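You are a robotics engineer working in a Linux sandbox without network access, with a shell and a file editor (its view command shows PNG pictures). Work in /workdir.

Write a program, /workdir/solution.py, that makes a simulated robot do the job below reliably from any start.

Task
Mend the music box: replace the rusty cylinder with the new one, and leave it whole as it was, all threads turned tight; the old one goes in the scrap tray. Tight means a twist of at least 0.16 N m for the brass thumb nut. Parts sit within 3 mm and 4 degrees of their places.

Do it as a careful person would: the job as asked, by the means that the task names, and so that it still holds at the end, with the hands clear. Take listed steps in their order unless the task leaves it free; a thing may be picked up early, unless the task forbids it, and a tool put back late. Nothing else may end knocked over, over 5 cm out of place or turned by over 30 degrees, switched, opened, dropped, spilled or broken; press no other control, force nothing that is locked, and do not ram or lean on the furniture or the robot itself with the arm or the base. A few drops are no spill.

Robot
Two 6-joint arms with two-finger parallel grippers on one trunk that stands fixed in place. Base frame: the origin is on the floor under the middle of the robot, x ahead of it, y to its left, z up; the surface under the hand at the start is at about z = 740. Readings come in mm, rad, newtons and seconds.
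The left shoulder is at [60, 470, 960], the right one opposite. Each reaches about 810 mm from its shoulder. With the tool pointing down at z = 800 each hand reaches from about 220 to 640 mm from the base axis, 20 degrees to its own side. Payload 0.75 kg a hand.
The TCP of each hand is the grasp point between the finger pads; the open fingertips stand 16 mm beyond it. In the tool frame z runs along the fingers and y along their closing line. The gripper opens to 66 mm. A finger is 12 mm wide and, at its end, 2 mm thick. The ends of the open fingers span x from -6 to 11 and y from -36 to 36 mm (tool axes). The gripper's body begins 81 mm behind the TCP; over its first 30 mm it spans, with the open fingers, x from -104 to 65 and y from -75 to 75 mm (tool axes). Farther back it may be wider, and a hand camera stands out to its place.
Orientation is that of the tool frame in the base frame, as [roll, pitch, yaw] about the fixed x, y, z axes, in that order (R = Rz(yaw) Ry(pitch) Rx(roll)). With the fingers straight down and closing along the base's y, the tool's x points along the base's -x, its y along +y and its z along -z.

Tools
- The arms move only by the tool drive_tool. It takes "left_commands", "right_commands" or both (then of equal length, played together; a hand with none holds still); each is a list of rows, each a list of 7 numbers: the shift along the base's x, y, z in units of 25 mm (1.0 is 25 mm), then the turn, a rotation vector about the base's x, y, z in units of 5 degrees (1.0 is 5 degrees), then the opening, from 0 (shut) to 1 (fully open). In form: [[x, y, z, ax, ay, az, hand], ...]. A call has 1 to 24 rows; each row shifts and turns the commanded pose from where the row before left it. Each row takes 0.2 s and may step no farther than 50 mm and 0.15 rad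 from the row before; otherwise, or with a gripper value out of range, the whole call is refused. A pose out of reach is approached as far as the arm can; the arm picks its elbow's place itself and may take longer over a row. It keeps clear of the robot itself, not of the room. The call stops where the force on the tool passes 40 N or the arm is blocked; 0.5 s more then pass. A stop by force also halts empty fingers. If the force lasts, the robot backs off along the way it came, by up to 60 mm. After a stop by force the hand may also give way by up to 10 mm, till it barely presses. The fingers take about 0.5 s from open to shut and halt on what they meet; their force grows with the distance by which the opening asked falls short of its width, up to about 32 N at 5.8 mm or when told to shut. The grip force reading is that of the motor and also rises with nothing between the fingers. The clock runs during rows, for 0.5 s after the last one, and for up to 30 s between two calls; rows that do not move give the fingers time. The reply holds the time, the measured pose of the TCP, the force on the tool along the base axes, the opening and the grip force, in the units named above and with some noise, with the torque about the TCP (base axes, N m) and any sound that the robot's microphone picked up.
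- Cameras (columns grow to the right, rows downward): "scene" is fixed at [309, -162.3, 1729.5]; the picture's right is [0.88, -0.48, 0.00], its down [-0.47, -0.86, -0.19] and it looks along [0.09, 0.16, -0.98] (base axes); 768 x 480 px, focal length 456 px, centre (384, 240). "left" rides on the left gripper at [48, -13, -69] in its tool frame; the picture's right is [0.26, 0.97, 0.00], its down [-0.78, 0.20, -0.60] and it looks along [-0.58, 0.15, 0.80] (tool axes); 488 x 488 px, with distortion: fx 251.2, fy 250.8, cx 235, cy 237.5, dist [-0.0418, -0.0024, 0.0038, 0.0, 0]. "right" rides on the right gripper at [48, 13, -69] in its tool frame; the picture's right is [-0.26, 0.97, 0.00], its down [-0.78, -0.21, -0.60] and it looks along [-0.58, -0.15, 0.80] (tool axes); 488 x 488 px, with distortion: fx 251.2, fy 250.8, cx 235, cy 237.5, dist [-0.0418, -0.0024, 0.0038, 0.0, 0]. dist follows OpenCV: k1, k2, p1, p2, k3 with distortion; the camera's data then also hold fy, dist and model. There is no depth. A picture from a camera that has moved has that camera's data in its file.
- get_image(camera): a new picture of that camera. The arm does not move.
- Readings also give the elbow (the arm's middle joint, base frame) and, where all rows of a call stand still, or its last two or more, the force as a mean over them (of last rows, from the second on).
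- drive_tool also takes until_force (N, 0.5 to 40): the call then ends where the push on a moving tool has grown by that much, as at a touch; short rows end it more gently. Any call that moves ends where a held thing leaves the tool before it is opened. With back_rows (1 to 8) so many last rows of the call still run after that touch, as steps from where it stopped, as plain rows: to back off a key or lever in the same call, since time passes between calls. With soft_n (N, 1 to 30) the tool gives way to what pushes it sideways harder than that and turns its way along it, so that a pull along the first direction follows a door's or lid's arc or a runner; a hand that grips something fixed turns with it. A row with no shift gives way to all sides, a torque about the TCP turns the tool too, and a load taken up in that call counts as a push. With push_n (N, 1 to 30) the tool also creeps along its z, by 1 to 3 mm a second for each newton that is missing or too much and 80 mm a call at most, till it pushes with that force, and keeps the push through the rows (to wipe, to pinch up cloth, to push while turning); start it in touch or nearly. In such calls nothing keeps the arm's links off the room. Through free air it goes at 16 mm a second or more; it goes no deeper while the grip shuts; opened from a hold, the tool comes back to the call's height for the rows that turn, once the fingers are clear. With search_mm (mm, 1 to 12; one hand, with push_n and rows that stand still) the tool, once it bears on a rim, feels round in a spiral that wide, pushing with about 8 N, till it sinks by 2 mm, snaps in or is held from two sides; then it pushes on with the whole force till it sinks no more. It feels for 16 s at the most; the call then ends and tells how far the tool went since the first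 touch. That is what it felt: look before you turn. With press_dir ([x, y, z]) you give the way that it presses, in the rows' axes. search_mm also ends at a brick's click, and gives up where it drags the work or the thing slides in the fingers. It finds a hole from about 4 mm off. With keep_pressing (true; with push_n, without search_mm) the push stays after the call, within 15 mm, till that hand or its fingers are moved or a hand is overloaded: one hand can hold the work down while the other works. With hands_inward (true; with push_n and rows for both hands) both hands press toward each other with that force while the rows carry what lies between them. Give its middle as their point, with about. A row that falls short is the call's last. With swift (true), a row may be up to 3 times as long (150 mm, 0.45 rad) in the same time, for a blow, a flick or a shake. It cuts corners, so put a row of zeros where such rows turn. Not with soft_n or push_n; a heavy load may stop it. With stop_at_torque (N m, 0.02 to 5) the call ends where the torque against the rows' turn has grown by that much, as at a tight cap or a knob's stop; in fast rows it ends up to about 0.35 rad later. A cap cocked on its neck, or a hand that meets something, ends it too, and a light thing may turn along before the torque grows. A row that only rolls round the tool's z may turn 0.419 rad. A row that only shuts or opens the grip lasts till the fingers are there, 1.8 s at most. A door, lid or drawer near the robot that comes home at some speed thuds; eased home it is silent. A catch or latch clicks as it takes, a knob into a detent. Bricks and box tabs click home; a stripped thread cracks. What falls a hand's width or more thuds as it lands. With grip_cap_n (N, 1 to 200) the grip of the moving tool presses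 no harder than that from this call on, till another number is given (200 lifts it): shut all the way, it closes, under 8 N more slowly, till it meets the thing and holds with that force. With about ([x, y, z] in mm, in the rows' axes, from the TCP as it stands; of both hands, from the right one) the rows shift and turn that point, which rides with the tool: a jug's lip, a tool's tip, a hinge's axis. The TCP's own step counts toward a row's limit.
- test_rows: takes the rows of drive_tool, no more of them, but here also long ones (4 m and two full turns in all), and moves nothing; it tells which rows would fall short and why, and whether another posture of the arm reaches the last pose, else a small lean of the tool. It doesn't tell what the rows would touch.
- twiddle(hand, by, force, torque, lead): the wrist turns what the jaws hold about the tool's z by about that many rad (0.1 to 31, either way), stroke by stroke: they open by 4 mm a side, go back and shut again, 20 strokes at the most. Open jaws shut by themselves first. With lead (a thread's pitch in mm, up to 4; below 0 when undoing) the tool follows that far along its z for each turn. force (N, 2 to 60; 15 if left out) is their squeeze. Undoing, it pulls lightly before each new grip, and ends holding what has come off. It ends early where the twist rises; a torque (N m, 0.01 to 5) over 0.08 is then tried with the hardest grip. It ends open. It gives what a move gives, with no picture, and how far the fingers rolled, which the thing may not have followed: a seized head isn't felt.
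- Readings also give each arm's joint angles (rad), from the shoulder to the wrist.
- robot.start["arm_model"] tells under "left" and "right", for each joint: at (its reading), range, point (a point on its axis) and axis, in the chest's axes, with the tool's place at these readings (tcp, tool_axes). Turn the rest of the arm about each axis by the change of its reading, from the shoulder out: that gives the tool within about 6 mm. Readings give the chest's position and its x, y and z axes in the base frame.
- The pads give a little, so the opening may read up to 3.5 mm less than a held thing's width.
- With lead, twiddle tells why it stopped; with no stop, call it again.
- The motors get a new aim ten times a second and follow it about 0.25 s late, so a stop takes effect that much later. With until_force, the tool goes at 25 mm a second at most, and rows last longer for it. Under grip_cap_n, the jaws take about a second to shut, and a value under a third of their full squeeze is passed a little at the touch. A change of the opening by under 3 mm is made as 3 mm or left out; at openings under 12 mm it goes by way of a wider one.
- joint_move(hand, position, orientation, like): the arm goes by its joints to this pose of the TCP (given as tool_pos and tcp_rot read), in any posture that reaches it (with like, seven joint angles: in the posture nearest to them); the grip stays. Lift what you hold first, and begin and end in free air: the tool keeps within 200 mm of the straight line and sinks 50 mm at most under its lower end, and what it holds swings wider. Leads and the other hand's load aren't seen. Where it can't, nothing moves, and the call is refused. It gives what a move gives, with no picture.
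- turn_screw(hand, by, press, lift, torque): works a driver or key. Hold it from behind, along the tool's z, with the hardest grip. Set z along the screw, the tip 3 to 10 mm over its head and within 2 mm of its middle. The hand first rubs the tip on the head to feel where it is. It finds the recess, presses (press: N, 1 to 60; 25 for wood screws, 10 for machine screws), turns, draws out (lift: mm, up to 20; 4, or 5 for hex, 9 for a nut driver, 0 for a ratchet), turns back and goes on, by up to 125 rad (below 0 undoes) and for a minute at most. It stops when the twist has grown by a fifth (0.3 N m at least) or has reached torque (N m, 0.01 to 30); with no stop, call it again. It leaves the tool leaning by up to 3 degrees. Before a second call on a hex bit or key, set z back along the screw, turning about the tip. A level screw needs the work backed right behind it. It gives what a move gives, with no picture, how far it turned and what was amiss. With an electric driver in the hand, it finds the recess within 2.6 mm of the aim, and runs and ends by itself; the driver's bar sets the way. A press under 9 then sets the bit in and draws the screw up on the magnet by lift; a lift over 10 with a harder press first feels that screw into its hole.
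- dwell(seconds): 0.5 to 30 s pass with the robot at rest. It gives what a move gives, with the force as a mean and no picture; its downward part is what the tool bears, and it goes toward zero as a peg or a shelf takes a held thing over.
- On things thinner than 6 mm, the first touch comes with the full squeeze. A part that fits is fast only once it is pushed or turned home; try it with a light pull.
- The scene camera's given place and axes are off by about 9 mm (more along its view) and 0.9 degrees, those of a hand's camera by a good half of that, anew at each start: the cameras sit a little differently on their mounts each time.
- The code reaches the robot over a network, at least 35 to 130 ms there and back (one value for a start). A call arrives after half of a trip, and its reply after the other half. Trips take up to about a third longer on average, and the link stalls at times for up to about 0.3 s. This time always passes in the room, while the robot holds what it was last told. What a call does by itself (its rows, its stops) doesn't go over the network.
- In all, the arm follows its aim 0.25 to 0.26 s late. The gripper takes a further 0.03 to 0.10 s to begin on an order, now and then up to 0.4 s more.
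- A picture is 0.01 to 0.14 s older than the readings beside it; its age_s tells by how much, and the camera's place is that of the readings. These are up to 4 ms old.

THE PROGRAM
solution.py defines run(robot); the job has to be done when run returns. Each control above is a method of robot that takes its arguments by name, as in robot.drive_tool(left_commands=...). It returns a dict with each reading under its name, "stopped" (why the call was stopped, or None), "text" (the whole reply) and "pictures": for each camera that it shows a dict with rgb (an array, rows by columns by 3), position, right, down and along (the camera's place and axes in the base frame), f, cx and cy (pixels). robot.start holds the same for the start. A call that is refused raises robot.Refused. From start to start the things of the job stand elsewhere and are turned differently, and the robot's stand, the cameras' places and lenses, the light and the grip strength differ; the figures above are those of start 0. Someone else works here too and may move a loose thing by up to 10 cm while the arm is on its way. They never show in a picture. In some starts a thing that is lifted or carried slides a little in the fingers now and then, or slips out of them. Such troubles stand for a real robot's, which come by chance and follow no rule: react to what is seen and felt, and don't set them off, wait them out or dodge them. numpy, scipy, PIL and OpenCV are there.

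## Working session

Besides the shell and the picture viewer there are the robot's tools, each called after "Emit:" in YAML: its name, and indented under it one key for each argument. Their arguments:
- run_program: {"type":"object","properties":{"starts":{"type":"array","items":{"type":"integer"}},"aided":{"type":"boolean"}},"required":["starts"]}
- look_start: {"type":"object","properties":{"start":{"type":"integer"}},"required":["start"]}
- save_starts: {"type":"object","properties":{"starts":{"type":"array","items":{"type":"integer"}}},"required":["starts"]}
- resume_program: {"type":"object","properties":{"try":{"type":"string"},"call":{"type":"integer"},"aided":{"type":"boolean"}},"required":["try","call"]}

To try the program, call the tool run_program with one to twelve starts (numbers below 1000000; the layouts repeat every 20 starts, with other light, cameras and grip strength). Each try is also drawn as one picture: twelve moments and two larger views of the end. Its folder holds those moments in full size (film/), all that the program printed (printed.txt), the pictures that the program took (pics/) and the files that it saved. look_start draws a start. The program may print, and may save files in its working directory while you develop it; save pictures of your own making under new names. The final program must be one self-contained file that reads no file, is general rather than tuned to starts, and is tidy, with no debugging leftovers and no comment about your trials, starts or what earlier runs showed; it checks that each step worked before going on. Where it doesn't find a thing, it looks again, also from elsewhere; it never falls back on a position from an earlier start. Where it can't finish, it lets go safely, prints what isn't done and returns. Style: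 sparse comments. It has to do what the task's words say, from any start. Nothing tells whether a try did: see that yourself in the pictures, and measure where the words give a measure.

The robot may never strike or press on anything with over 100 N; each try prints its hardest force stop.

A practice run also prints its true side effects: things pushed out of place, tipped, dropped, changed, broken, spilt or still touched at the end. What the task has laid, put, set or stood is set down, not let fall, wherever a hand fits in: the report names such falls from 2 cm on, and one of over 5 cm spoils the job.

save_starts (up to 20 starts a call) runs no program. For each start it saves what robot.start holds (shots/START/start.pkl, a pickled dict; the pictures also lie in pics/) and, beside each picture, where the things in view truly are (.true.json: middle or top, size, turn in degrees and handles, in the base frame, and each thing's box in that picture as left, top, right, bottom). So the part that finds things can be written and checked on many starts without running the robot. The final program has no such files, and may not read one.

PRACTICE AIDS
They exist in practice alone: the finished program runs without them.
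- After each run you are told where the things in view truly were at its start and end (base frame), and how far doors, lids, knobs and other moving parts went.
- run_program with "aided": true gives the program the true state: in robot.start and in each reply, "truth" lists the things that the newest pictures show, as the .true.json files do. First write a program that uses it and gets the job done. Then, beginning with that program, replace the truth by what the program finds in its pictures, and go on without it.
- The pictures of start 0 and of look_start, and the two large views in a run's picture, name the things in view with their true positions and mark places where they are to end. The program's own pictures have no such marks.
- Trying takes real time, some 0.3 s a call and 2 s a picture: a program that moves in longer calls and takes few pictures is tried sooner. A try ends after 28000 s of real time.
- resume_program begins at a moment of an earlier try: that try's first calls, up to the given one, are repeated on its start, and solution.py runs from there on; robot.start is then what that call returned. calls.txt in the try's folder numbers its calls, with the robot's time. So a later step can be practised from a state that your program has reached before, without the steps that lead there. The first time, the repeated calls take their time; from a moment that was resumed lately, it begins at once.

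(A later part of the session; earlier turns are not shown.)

View /workdir/v/scenes0.png

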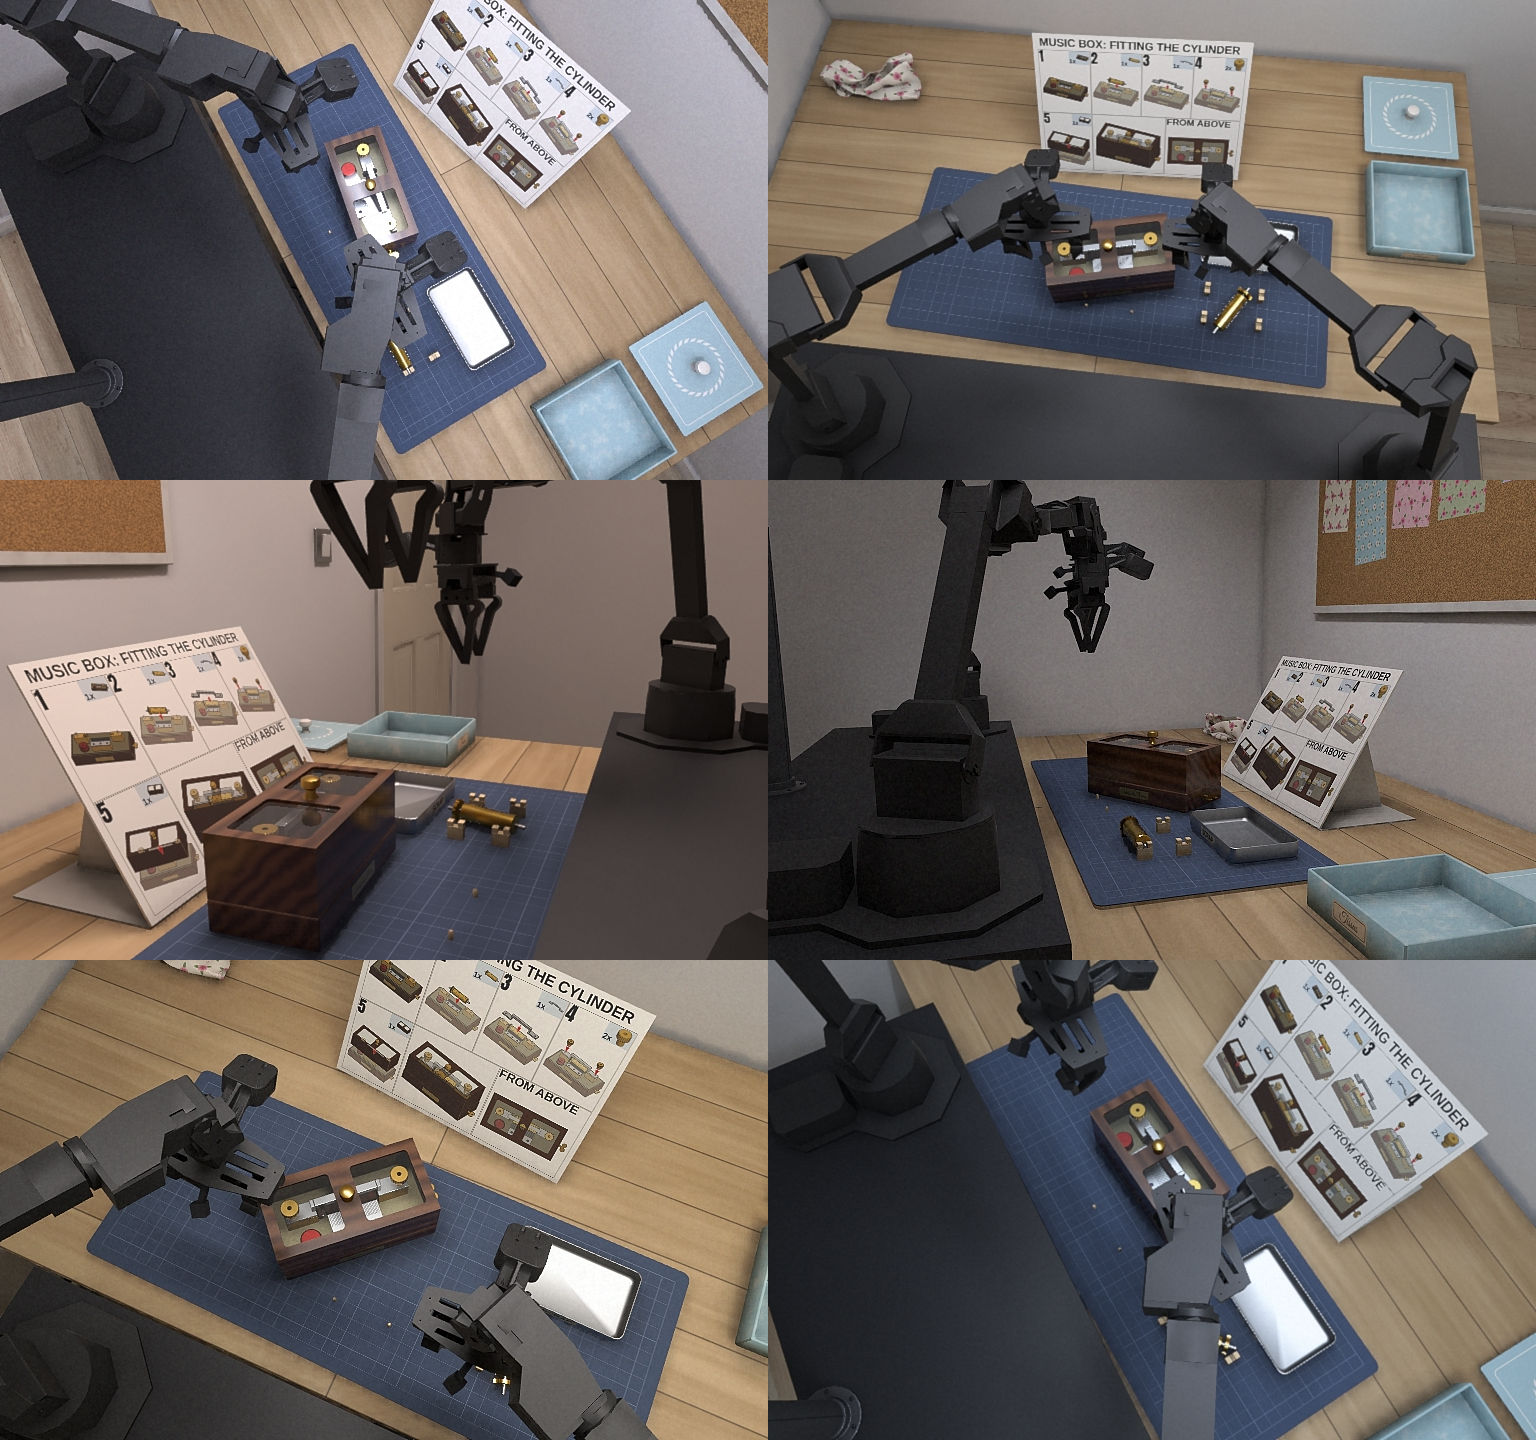

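View /workdir/v/card.png

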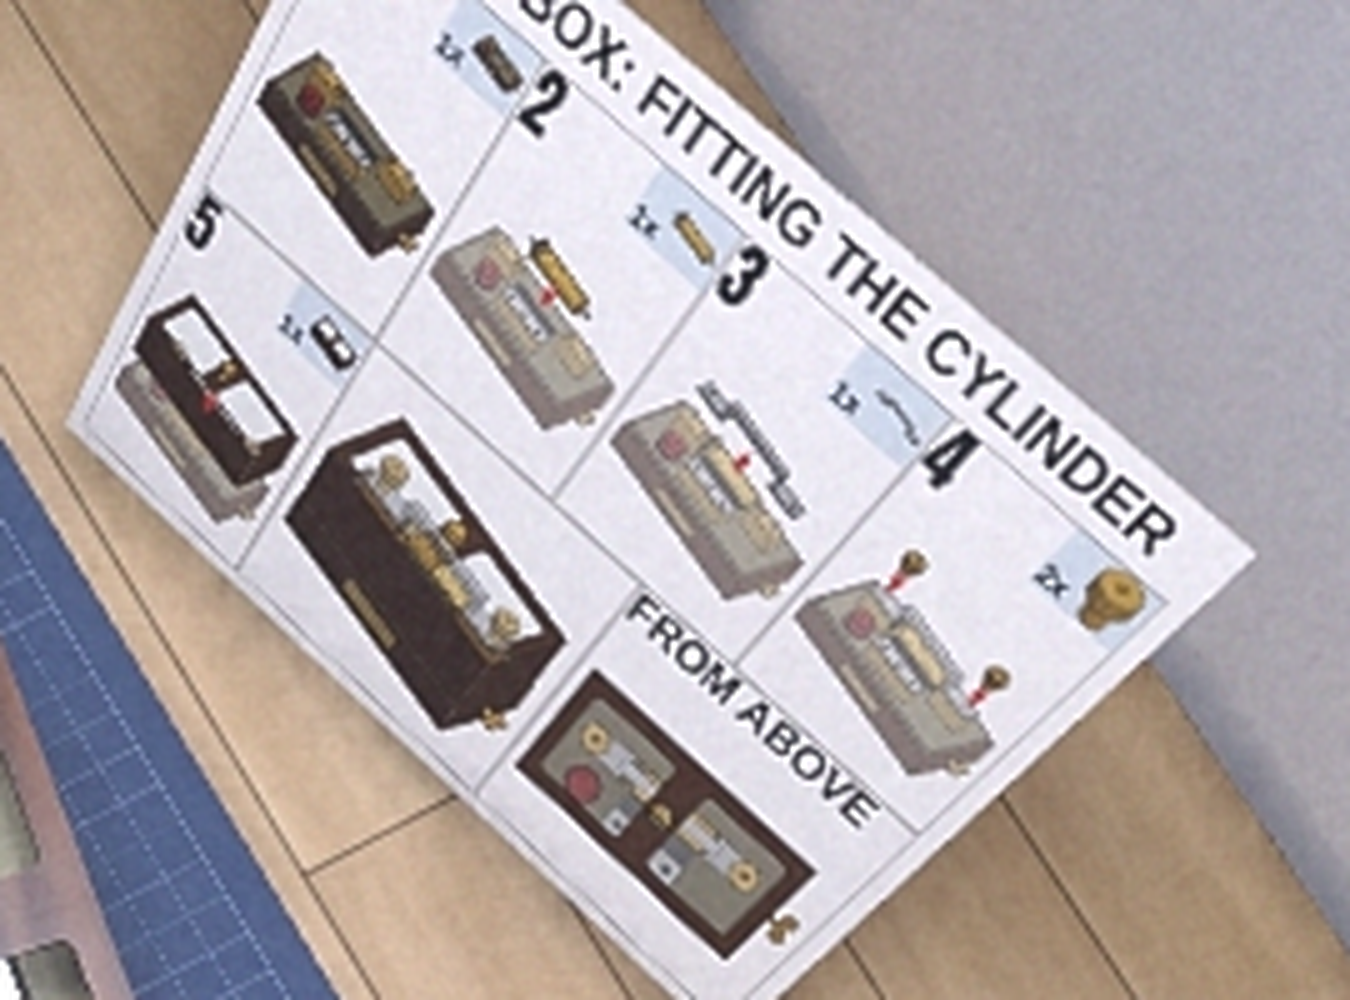

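```bash
cd /workdir; python3 -c "
from PIL import Image
import pickle
ims=[Image.fromarray(pickle.load(open(f'shots/{i}/start.pkl','rb'))['pictures']['scene']['rgb']) for i in range(20)]
W=Image.new('RGB',(768*2,480*4))
for j in range(8):
    W.paste(ims[12+j],((j%2)*768,(j//2)*480))
W.save('v/scenes2.png')
ims[2].crop((170,270,570,480)).resize((1600,840),Image.LANCZOS).save('v/z2.png')
"
```

```text
(no output)
```

View /workdir/v/scenes1.png

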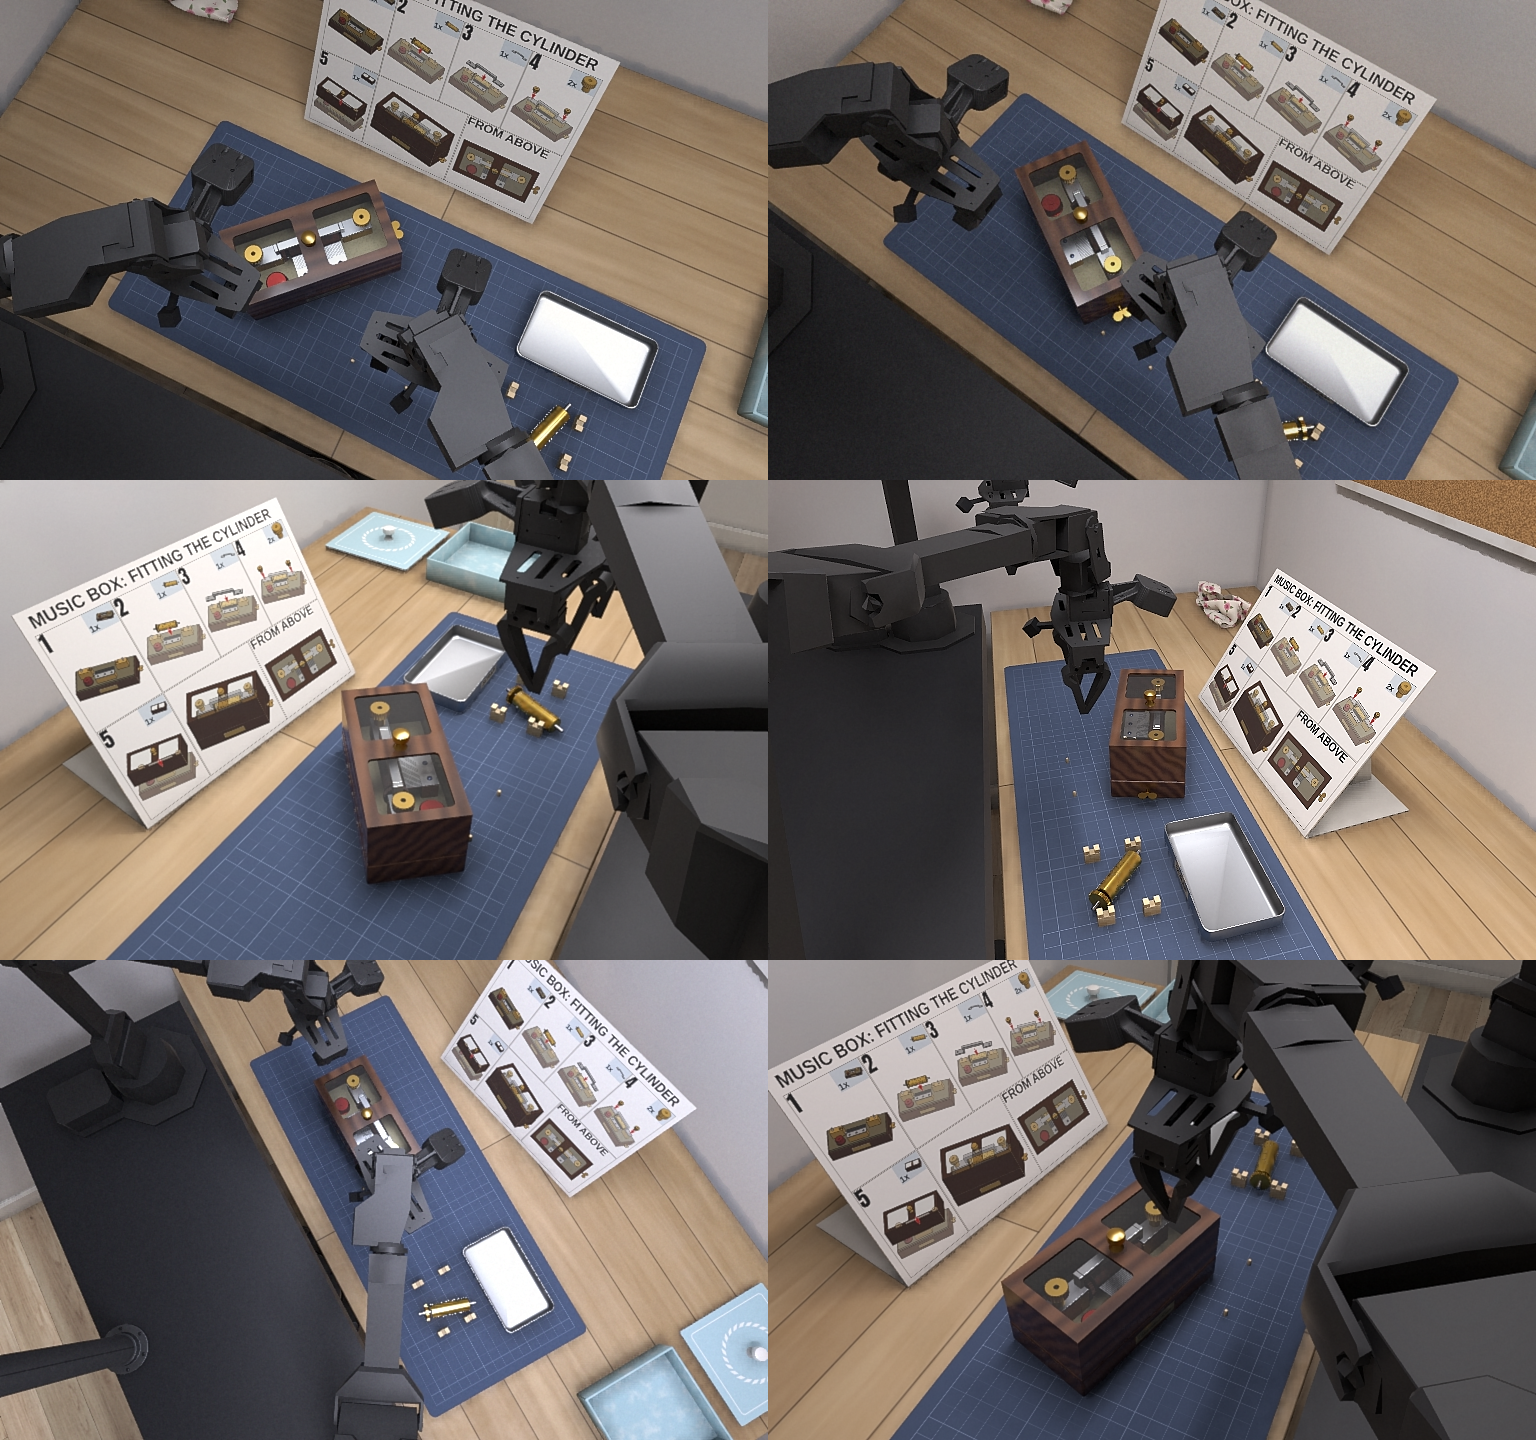

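View /workdir/v/scenes2.png

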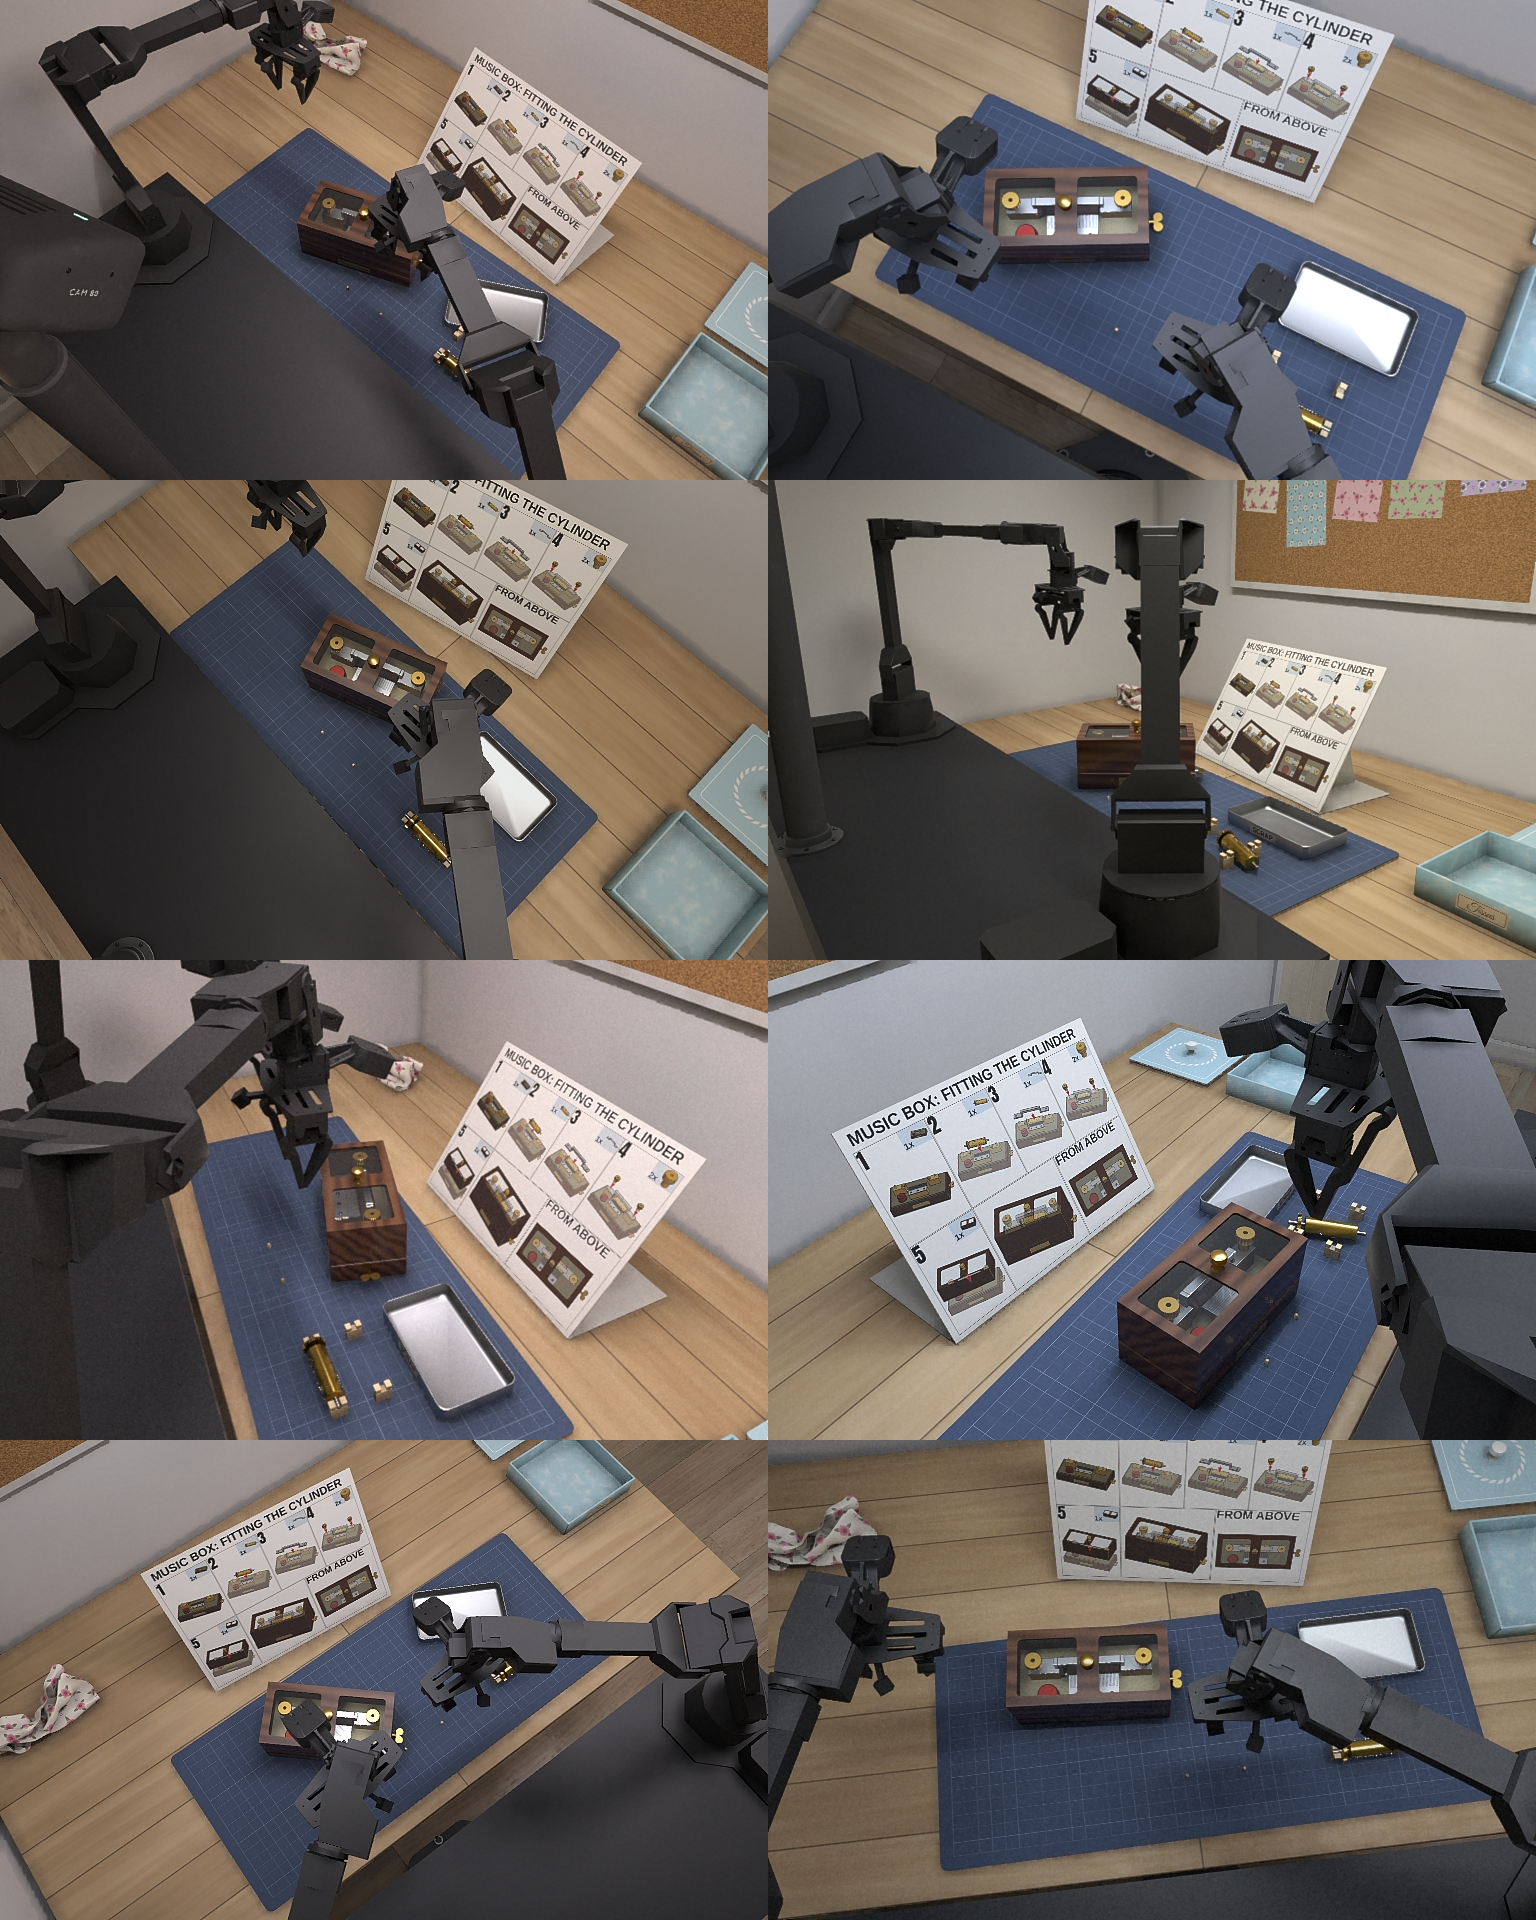

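View /workdir/v/z2.png

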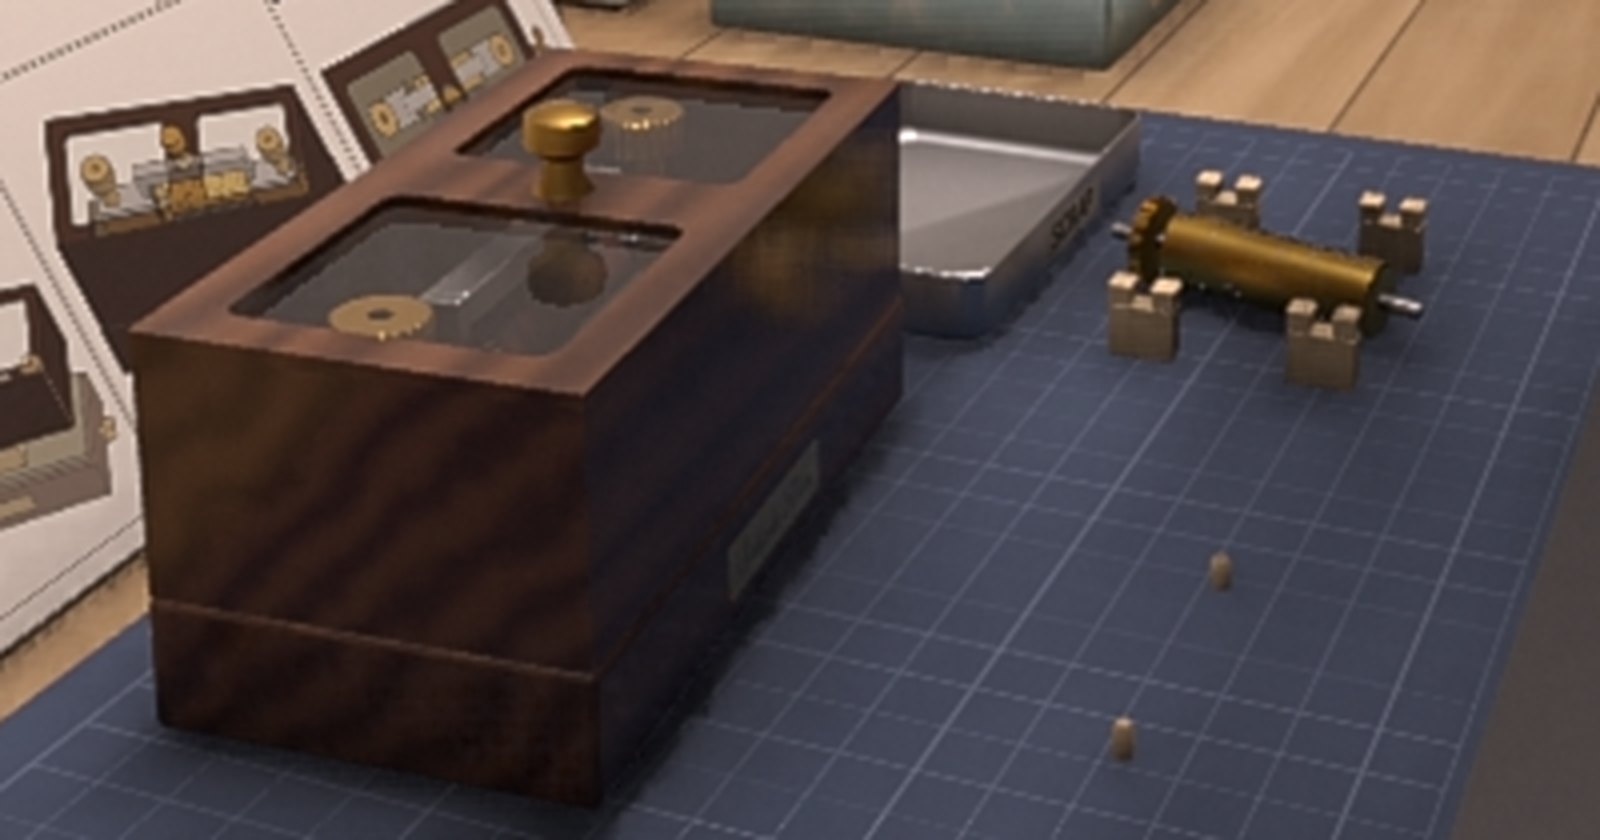

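```bash
cd /workdir; cat > solution.py <<'EOF'
import numpy as np, pickle, os, sys
from scipy.spatial.transform import Rotation as Rot

def rpy(r): return Rot.from_euler('xyz', r).as_matrix()
def down(yaw):
    return Rot.from_euler('z', yaw, degrees=True).as_matrix() @ np.diag([-1.,1,-1])

def run(robot):
    print(os.getcwd(), sys.argv, [m for m in dir(robot) if not m.startswith('_')])
    st = robot.start
    print(st.keys())
    print(st.get('truth'))
    last = st
    log=[]
    def move(h, p, R, op=1.0, step=30):
        nonlocal last
        p0=np.array(last[h+'_tool_pos']); R0=rpy(last[h+'_tcp_rot'])
        d=np.array(p)-p0; rv=Rot.from_matrix(R@R0.T).as_rotvec()
        n=int(max(1,np.ceil(np.linalg.norm(d)/step),np.ceil(np.linalg.norm(rv)/0.14)))
        row=list(d/n/25)+list(np.degrees(rv)/n/5)+[op]
        last=robot.drive_tool(**{h+'_commands':[row]*n})
        print('goal',p,'->',last[h+'_tool_pos'],np.round(np.degrees(Rot.from_matrix(rpy(last[h+'_tcp_rot'])@R.T).as_rotvec()),2),last['t'],last['stopped'],list(last.get('pictures',{}).keys()))
    def still(h,n=2,op=1.0):
        nonlocal last
        last=robot.drive_tool(**{h+'_commands':[[0,0,0,0,0,0,op]]*n})
        print('still',last[h+'_tool_pos'],last[h+'_tcp_rot'],last[h+'_force'],last['t'])
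    def pic(h):
        r=robot.get_image(camera=h)
        log.append(r)
        return r
    move('right',[330,-300,1000],down(0))
    print(last['text'])
    still('right'); still('right')
    r=pic('right'); print(r.keys(), r['text'])
    move('right',[330,-220,860],down(0))
    still('right'); pic('right')
    move('right',[315,-214,800],down(90))
    still('right'); pic('right')
    move('right',[330,-300,950],down(0))
    for p,y in [([417,88,980],0),([417,88,920],0),([417,88,920],-90),([300,60,850],0),([300,0,790],0)]:
        if p[2]<900: move('left',[p[0],p[1],930],down(y))
        move('left',p,down(y)); still('left'); pic('left')
    still('left',4,0.0); pic('left')
    still('left',4,0.4); pic('left')
    move('left',[300,100,1000],down(0))
    pickle.dump(log,open('log.pkl','wb'))
EOF
```

```text
(no output)
```

Emit:
run_program:
  starts: [0]
  aided: true

```text
start 0: the program ran to its end; ended at 37 s after 33 calls; force stops 0; side effects: none; picture: runs/002_start0/film.png
truly, at the start (base frame, mm): walnut music box case middle [416.0, 78.0, 788.0], turned -99.0 degrees; new cylinder middle [311.0, -214.0, 767.0], turned -90.0 degrees; steel bridge middle [429.0, 86.0, 830.0], turned -99.0 degrees; glazed cover middle [417.0, 88.0, 832.0], turned -99.0 degrees; brass thumb nut middle [442.0, 167.0, 836.0], turned -99.0 degrees; brass thumb nut middle [416.0, 5.0, 836.0], turned -99.0 degrees; rusty cylinder middle [429.0, 86.0, 815.0], turned -99.0 degrees; scrap tray top [476.0, -235.0, 750.0], turned -90.0 degrees; blue craft board middle [389.0, 26.0, 755.0], turned -90.0 degrees; scrap tray middle [476.0, -235.0, 759.0], turned -90.0 degrees
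truly, at the end (base frame, mm): walnut music box case middle [416.0, 78.0, 788.0], turned -99.0 degrees; new cylinder middle [311.0, -214.0, 767.0], turned -90.0 degrees; steel bridge middle [429.0, 86.0, 830.0], turned -99.0 degrees; glazed cover middle [417.0, 88.0, 832.0], turned -99.0 degrees; brass thumb nut middle [416.0, 5.0, 836.0], turned -99.0 degrees; rusty cylinder middle [429.0, 86.0, 815.0], turned -99.0 degrees; scrap tray top [476.0, -235.0, 750.0], turned -90.0 degrees; scrap tray middle [476.0, -235.0, 759.0], turned -90.0 degrees; blue craft board middle [389.0, 26.0, 755.0], turned -90.0 degrees; keepsake box middle [595.0, -550.0, 764.0], turned -90.0 degrees
9.1, -297.8, 1002.8] [ 0.09  0.29 -0.03] 1.9 None []
t: 1.9
left_tool_pos: [318.9, 152.0, 1064.8]
left_tcp_rot: [3.129, -0.01, 3.138]
left_force: [0.9, -0.9, 0.2]
left_torque: [0.03, -0.02, -0.05]
left_opening: 65.9
left_finger_force: 0.0
left_joint angles: [0.887, 0.187, 0.0, 1.314, 0.0, 1.658, 0.883]
left_elbow: [132.0, 381.1, 1244.1]
right_tool_pos: [329.1, -297.8, 1002.8]
right_tcp_rot: [3.14, -0.005, 3.141]
right_force: [2.3, 1.4, -0.5]
right_torque: [-0.05, 0.1, -0.02]
right_opening: 65.9
right_finger_force: 0.0
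right_joint angles: [0.565, -0.108, 0.0, 1.888, 0.005, 1.365, 0.564]
right_elbow: [83.0, -456.0, 1265.0]
right joints allow a turn about the tool's z of: [2.443, -3.491]
chest position: [0.1, -0.0, 960.1]
chest axes: [[1.0, 0.0, 0.0], [0.0, 1.0, 0.0], [0.0, 0.0, 1.0]]
still [329.1, -297.9, 1002.8] [3.14, -0.005, 3.141] [0.6, 0.5, -0.2] 2.8
still [329.0, -297.9, 1002.8] [3.14, -0.005, 3.141] [1.0, 1.1, -0.4] 3.8
dict_keys(['stopped', 'text', 'taken', 'truth', 'pictures']) taken
goal [330, -220, 860] -> [328.7, -224.5, 864.2] [ 0.38 -0.29 -0.09] 5.6 None []
still [328.8, -224.4, 863.6] [3.135, 0.005, 3.14] [0.5, -0.8, 1.6] 6.5
goal [315, -214, 800] -> [316.8, -213.1, 799.9] [0.51 0.78 0.11] 9.5 None []
still [316.7, -213.0, 799.7] [3.127, 0.009, -1.567] [0.1, 1.6, 2.1] 10.5
goal [330, -300, 950] -> [327.3, -299.3, 941.1] [-1.41  1.08  0.51] 13.5 None []
goal [417, 88, 980] -> [413.0, 89.2, 977.6] [0.21 0.23 0.21] 15.0 None []
still [413.8, 88.8, 977.9] [3.14, -0.002, -3.138] [-4.4, 4.1, -1.5] 16.0
goal [417, 88, 920] -> [418.4, 86.5, 926.2] [-0.32 -0.29  0.09] 17.0 None []
still [418.3, 86.8, 925.0] [-3.136, 0.003, -3.14] [0.5, 0.3, 0.7] 17.9
goal [417, 88, 920] -> [416.9, 89.5, 918.2] [ 0.12  1.12 -0.39] 20.9 None []
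still [416.9, 89.5, 918.1] [-3.122, -0.002, 1.564] [-1.4, 2.0, 0.1] 21.9
goal [300, 60, 930] -> [302.2, 58.9, 921.2] [ 2.21  0.4  -0.21] 24.9 None []
goal [300, 60, 850] -> [299.4, 60.6, 863.0] [-1.18 -1.03  0.2 ] 26.0 None []
still [299.2, 60.6, 862.4] [-3.119, 0.017, -3.138] [0.5, -1.4, 1.1] 27.0
goal [300, 0, 930] -> [300.9, 4.0, 924.2] [0.38 0.29 0.02] 28.4 None []
goal [300, 0, 790] -> [299.3, -3.9, 795.1] [-0.49 -0.17  0.09] 29.9 None []
still [299.0, -3.9, 794.2] [-3.133, 0.003, 3.141] [0.0, -0.9, 0.3] 30.9
still [298.9, -2.7, 792.0] [-3.138, 0.002, -3.14] [-0.4, 0.4, 0.5] 32.7
still [298.7, -2.6, 791.7] [-3.138, 0.002, -3.14] [-0.9, 0.1, 0.6] 34.3
goal [300, 100, 1000] -> [300.5, 98.0, 988.9] [1.41 0.98 0.19] 36.5 None []
```

```bash
cd /workdir; ls -R runs/002_start0 | head -70; head -c 2500 runs/002_start0/printed.txt; cat runs/002_start0/calls.txt | head -8
```

```text
runs/002_start0:
calls.txt
film
film.png
log.pkl
pics
printed.txt
solution.py

runs/002_start0/film:
00_0s.png
01_6s.png
02_6s.png
03_13s.png
04_13s.png
05_21s.png
06_21s.png
07_26s.png
08_26s.png
09_33s.png
10_33s.png
11_37s.png

runs/002_start0/pics:
000_left.json
000_left.png
000_right.json
000_right.png
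000_scene.json
000_scene.png
004_right.json
004_right.png
008_right.json
008_right.png
011_right.json
011_right.png
016_left.json
016_left.png
019_left.json
019_left.png
023_left.json
023_left.png
028_left.json
028_left.png
032_left.json
032_left.png
035_left.json
035_left.png
037_left.json
037_left.png
dict_keys(['stopped', 'text', 't', 'left_tool_pos', 'left_tcp_rot', 'left_force', 'left_torque', 'left_opening', 'left_finger_force', 'left_joint angles', 'left_elbow', 'right_tool_pos', 'right_tcp_rot', 'right_force', 'right_torque', 'right_opening', 'right_finger_force', 'right_joint angles', 'right_elbow', 'chest position', 'chest axes', 'truth', 'pictures', 'arm_model'])
[{'name': 'walnut music box case', 'centre': [416.0, 78.0, 788.0], 'size': [261.0, 120.0, 85.0], 'yaw': -99.0, 'tilt': 0, 'foot_top_z': [746.0, 831.0]}, {'name': 'new cylinder', 'centre': [311.0, -214.0, 767.0], 'size': [118.0, 31.0, 31.0], 'yaw': -90.0, 'tilt': 0, 'foot_top_z': [751.0, 783.0]}, {'name': 'steel bridge', 'centre': [429.0, 86.0, 830.0], 'size': [188.0, 24.0, 24.0], 'yaw': -99.0, 'tilt': 0, 'foot_top_z': [818.0, 842.0]}, {'name': 'glazed cover', 'centre': [417.0, 88.0, 832.0], 'size': [238.0, 118.0, 94.0], 'yaw': -99.0, 'tilt': 0, 'foot_top_z': [785.0, 879.0]}, {'name': 'brass thumb nut', 'centre': [442.0, 167.0, 836.0], 'size': [26.0, 26.0, 27.0], 'yaw': -99.0, 'tilt': 0, 'foot_top_z': [823.0, 850.0]}, {'name': 'brass thumb nut', 'centre': [416.0, 5.0, 836.0], 'size': [26.0, 26.0, 27.0], 'yaw': -99.0, 'tilt': 0, 'foot_top_z': [823.0, 850.0]}, {'name': 'rusty cylinder', 'centre': [429.0, 86.0, 815.0], 'size': [118.0, 31.0, 31.0], 'yaw': -99.0, 'tilt': 0, 'foot_top_z': [799.0, 830.0]}, {'name': 'scrap tray', 'top': [476.0, -235.0, 750.0], 'size': [184.0, 104.0], 'yaw': -90.0}, {'name': 'blue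 craft board', 'centre': [389.0, 26.0, 755.0], 'size': [860.0, 360.0, 31.0], 'yaw': -90.0, 'tilt': 0, 'foot_top_z': [740.0, 771.0]}, {'name': 'scrap tray', 'centre': [476.0, -235.0, 759.0], 'size': [190.0, 110.0, 26.0], 'yaw': -90.0, 'tilt': 0, 'foot_top_z': [746.0, 772.0]}]
goal [330, -300, 1000] -> [329.1, -297.8, 1002.8] [ 0.09  0.29 -0.03] 1.9 None []
t: 1.9
left_tool_pos: [318.9, 152.0, 1064.8]
left_tcp_rot: [3.129, -0.01, 3.138]
left_force: [0.9, -0.9, 0.2]
left_torque: [0.03, -0.02, -0.05]
left_opening: 65.9
left_finger_force: 0.0
left_joint angles: [0.887, 0.187, 0.0, 1.314, 0.0, 1.658, 0.883]
left_elbow: [132.0, 381.1, 1244.1]
right_tool_pos: [329.1, -297.8, 1002.8]
right_tcp_rot: [3.14, -0.005, 3.141]
right_force: [2.3, 1.4, -0.5]
right_torque: [-0.05, 0.1, -0.02]
right_opening: 65.9
right_finger_force: 0.0
right_joint angles: [0.565, -0.108, 0.0, 1.888, 0.005, 1.365, 0.564]
right_elbow: [83.0, -456.0, 1 1.9 s drive_tool
2 2.8 s drive_tool
3 3.8 s drive_tool
4 3.8 s get_image
5 5.6 s drive_tool
6 6.5 s drive_tool
7 6.6 s get_image
8 9.5 s drive_tool
```

```bash
cd /workdir; cat > mont.py <<'EOF'
import sys
from PIL import Image, ImageDraw
def mont(files,out,cols=3,scale=1.0):
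    ims=[Image.open(f).convert('RGB') for f in files]
    ims=[i.resize((int(i.width*scale),int(i.height*scale)),Image.LANCZOS) for i in ims]
    w=max(i.width for i in ims);h=max(i.height for i in ims)
    rows=(len(ims)+cols-1)//cols
    W=Image.new('RGB',(w*cols,h*rows))
    for k,i in enumerate(ims):
        ImageDraw.Draw(i).text((3,3),files[k].split('/')[-1],fill=(255,255,0))
        W.paste(i,((k%cols)*w,(k//cols)*h))
    W.save(out)
if __name__=='__main__':
    mont(sys.argv[4:],sys.argv[1],int(sys.argv[2]),float(sys.argv[3]))
EOF
python3 mont.py v/m.png 3 1.2 runs/002_start0/pics/{008,011}_right.png runs/002_start0/pics/{016,019,023,028,032,035,037}_left.png
```

```text
(no output)
```

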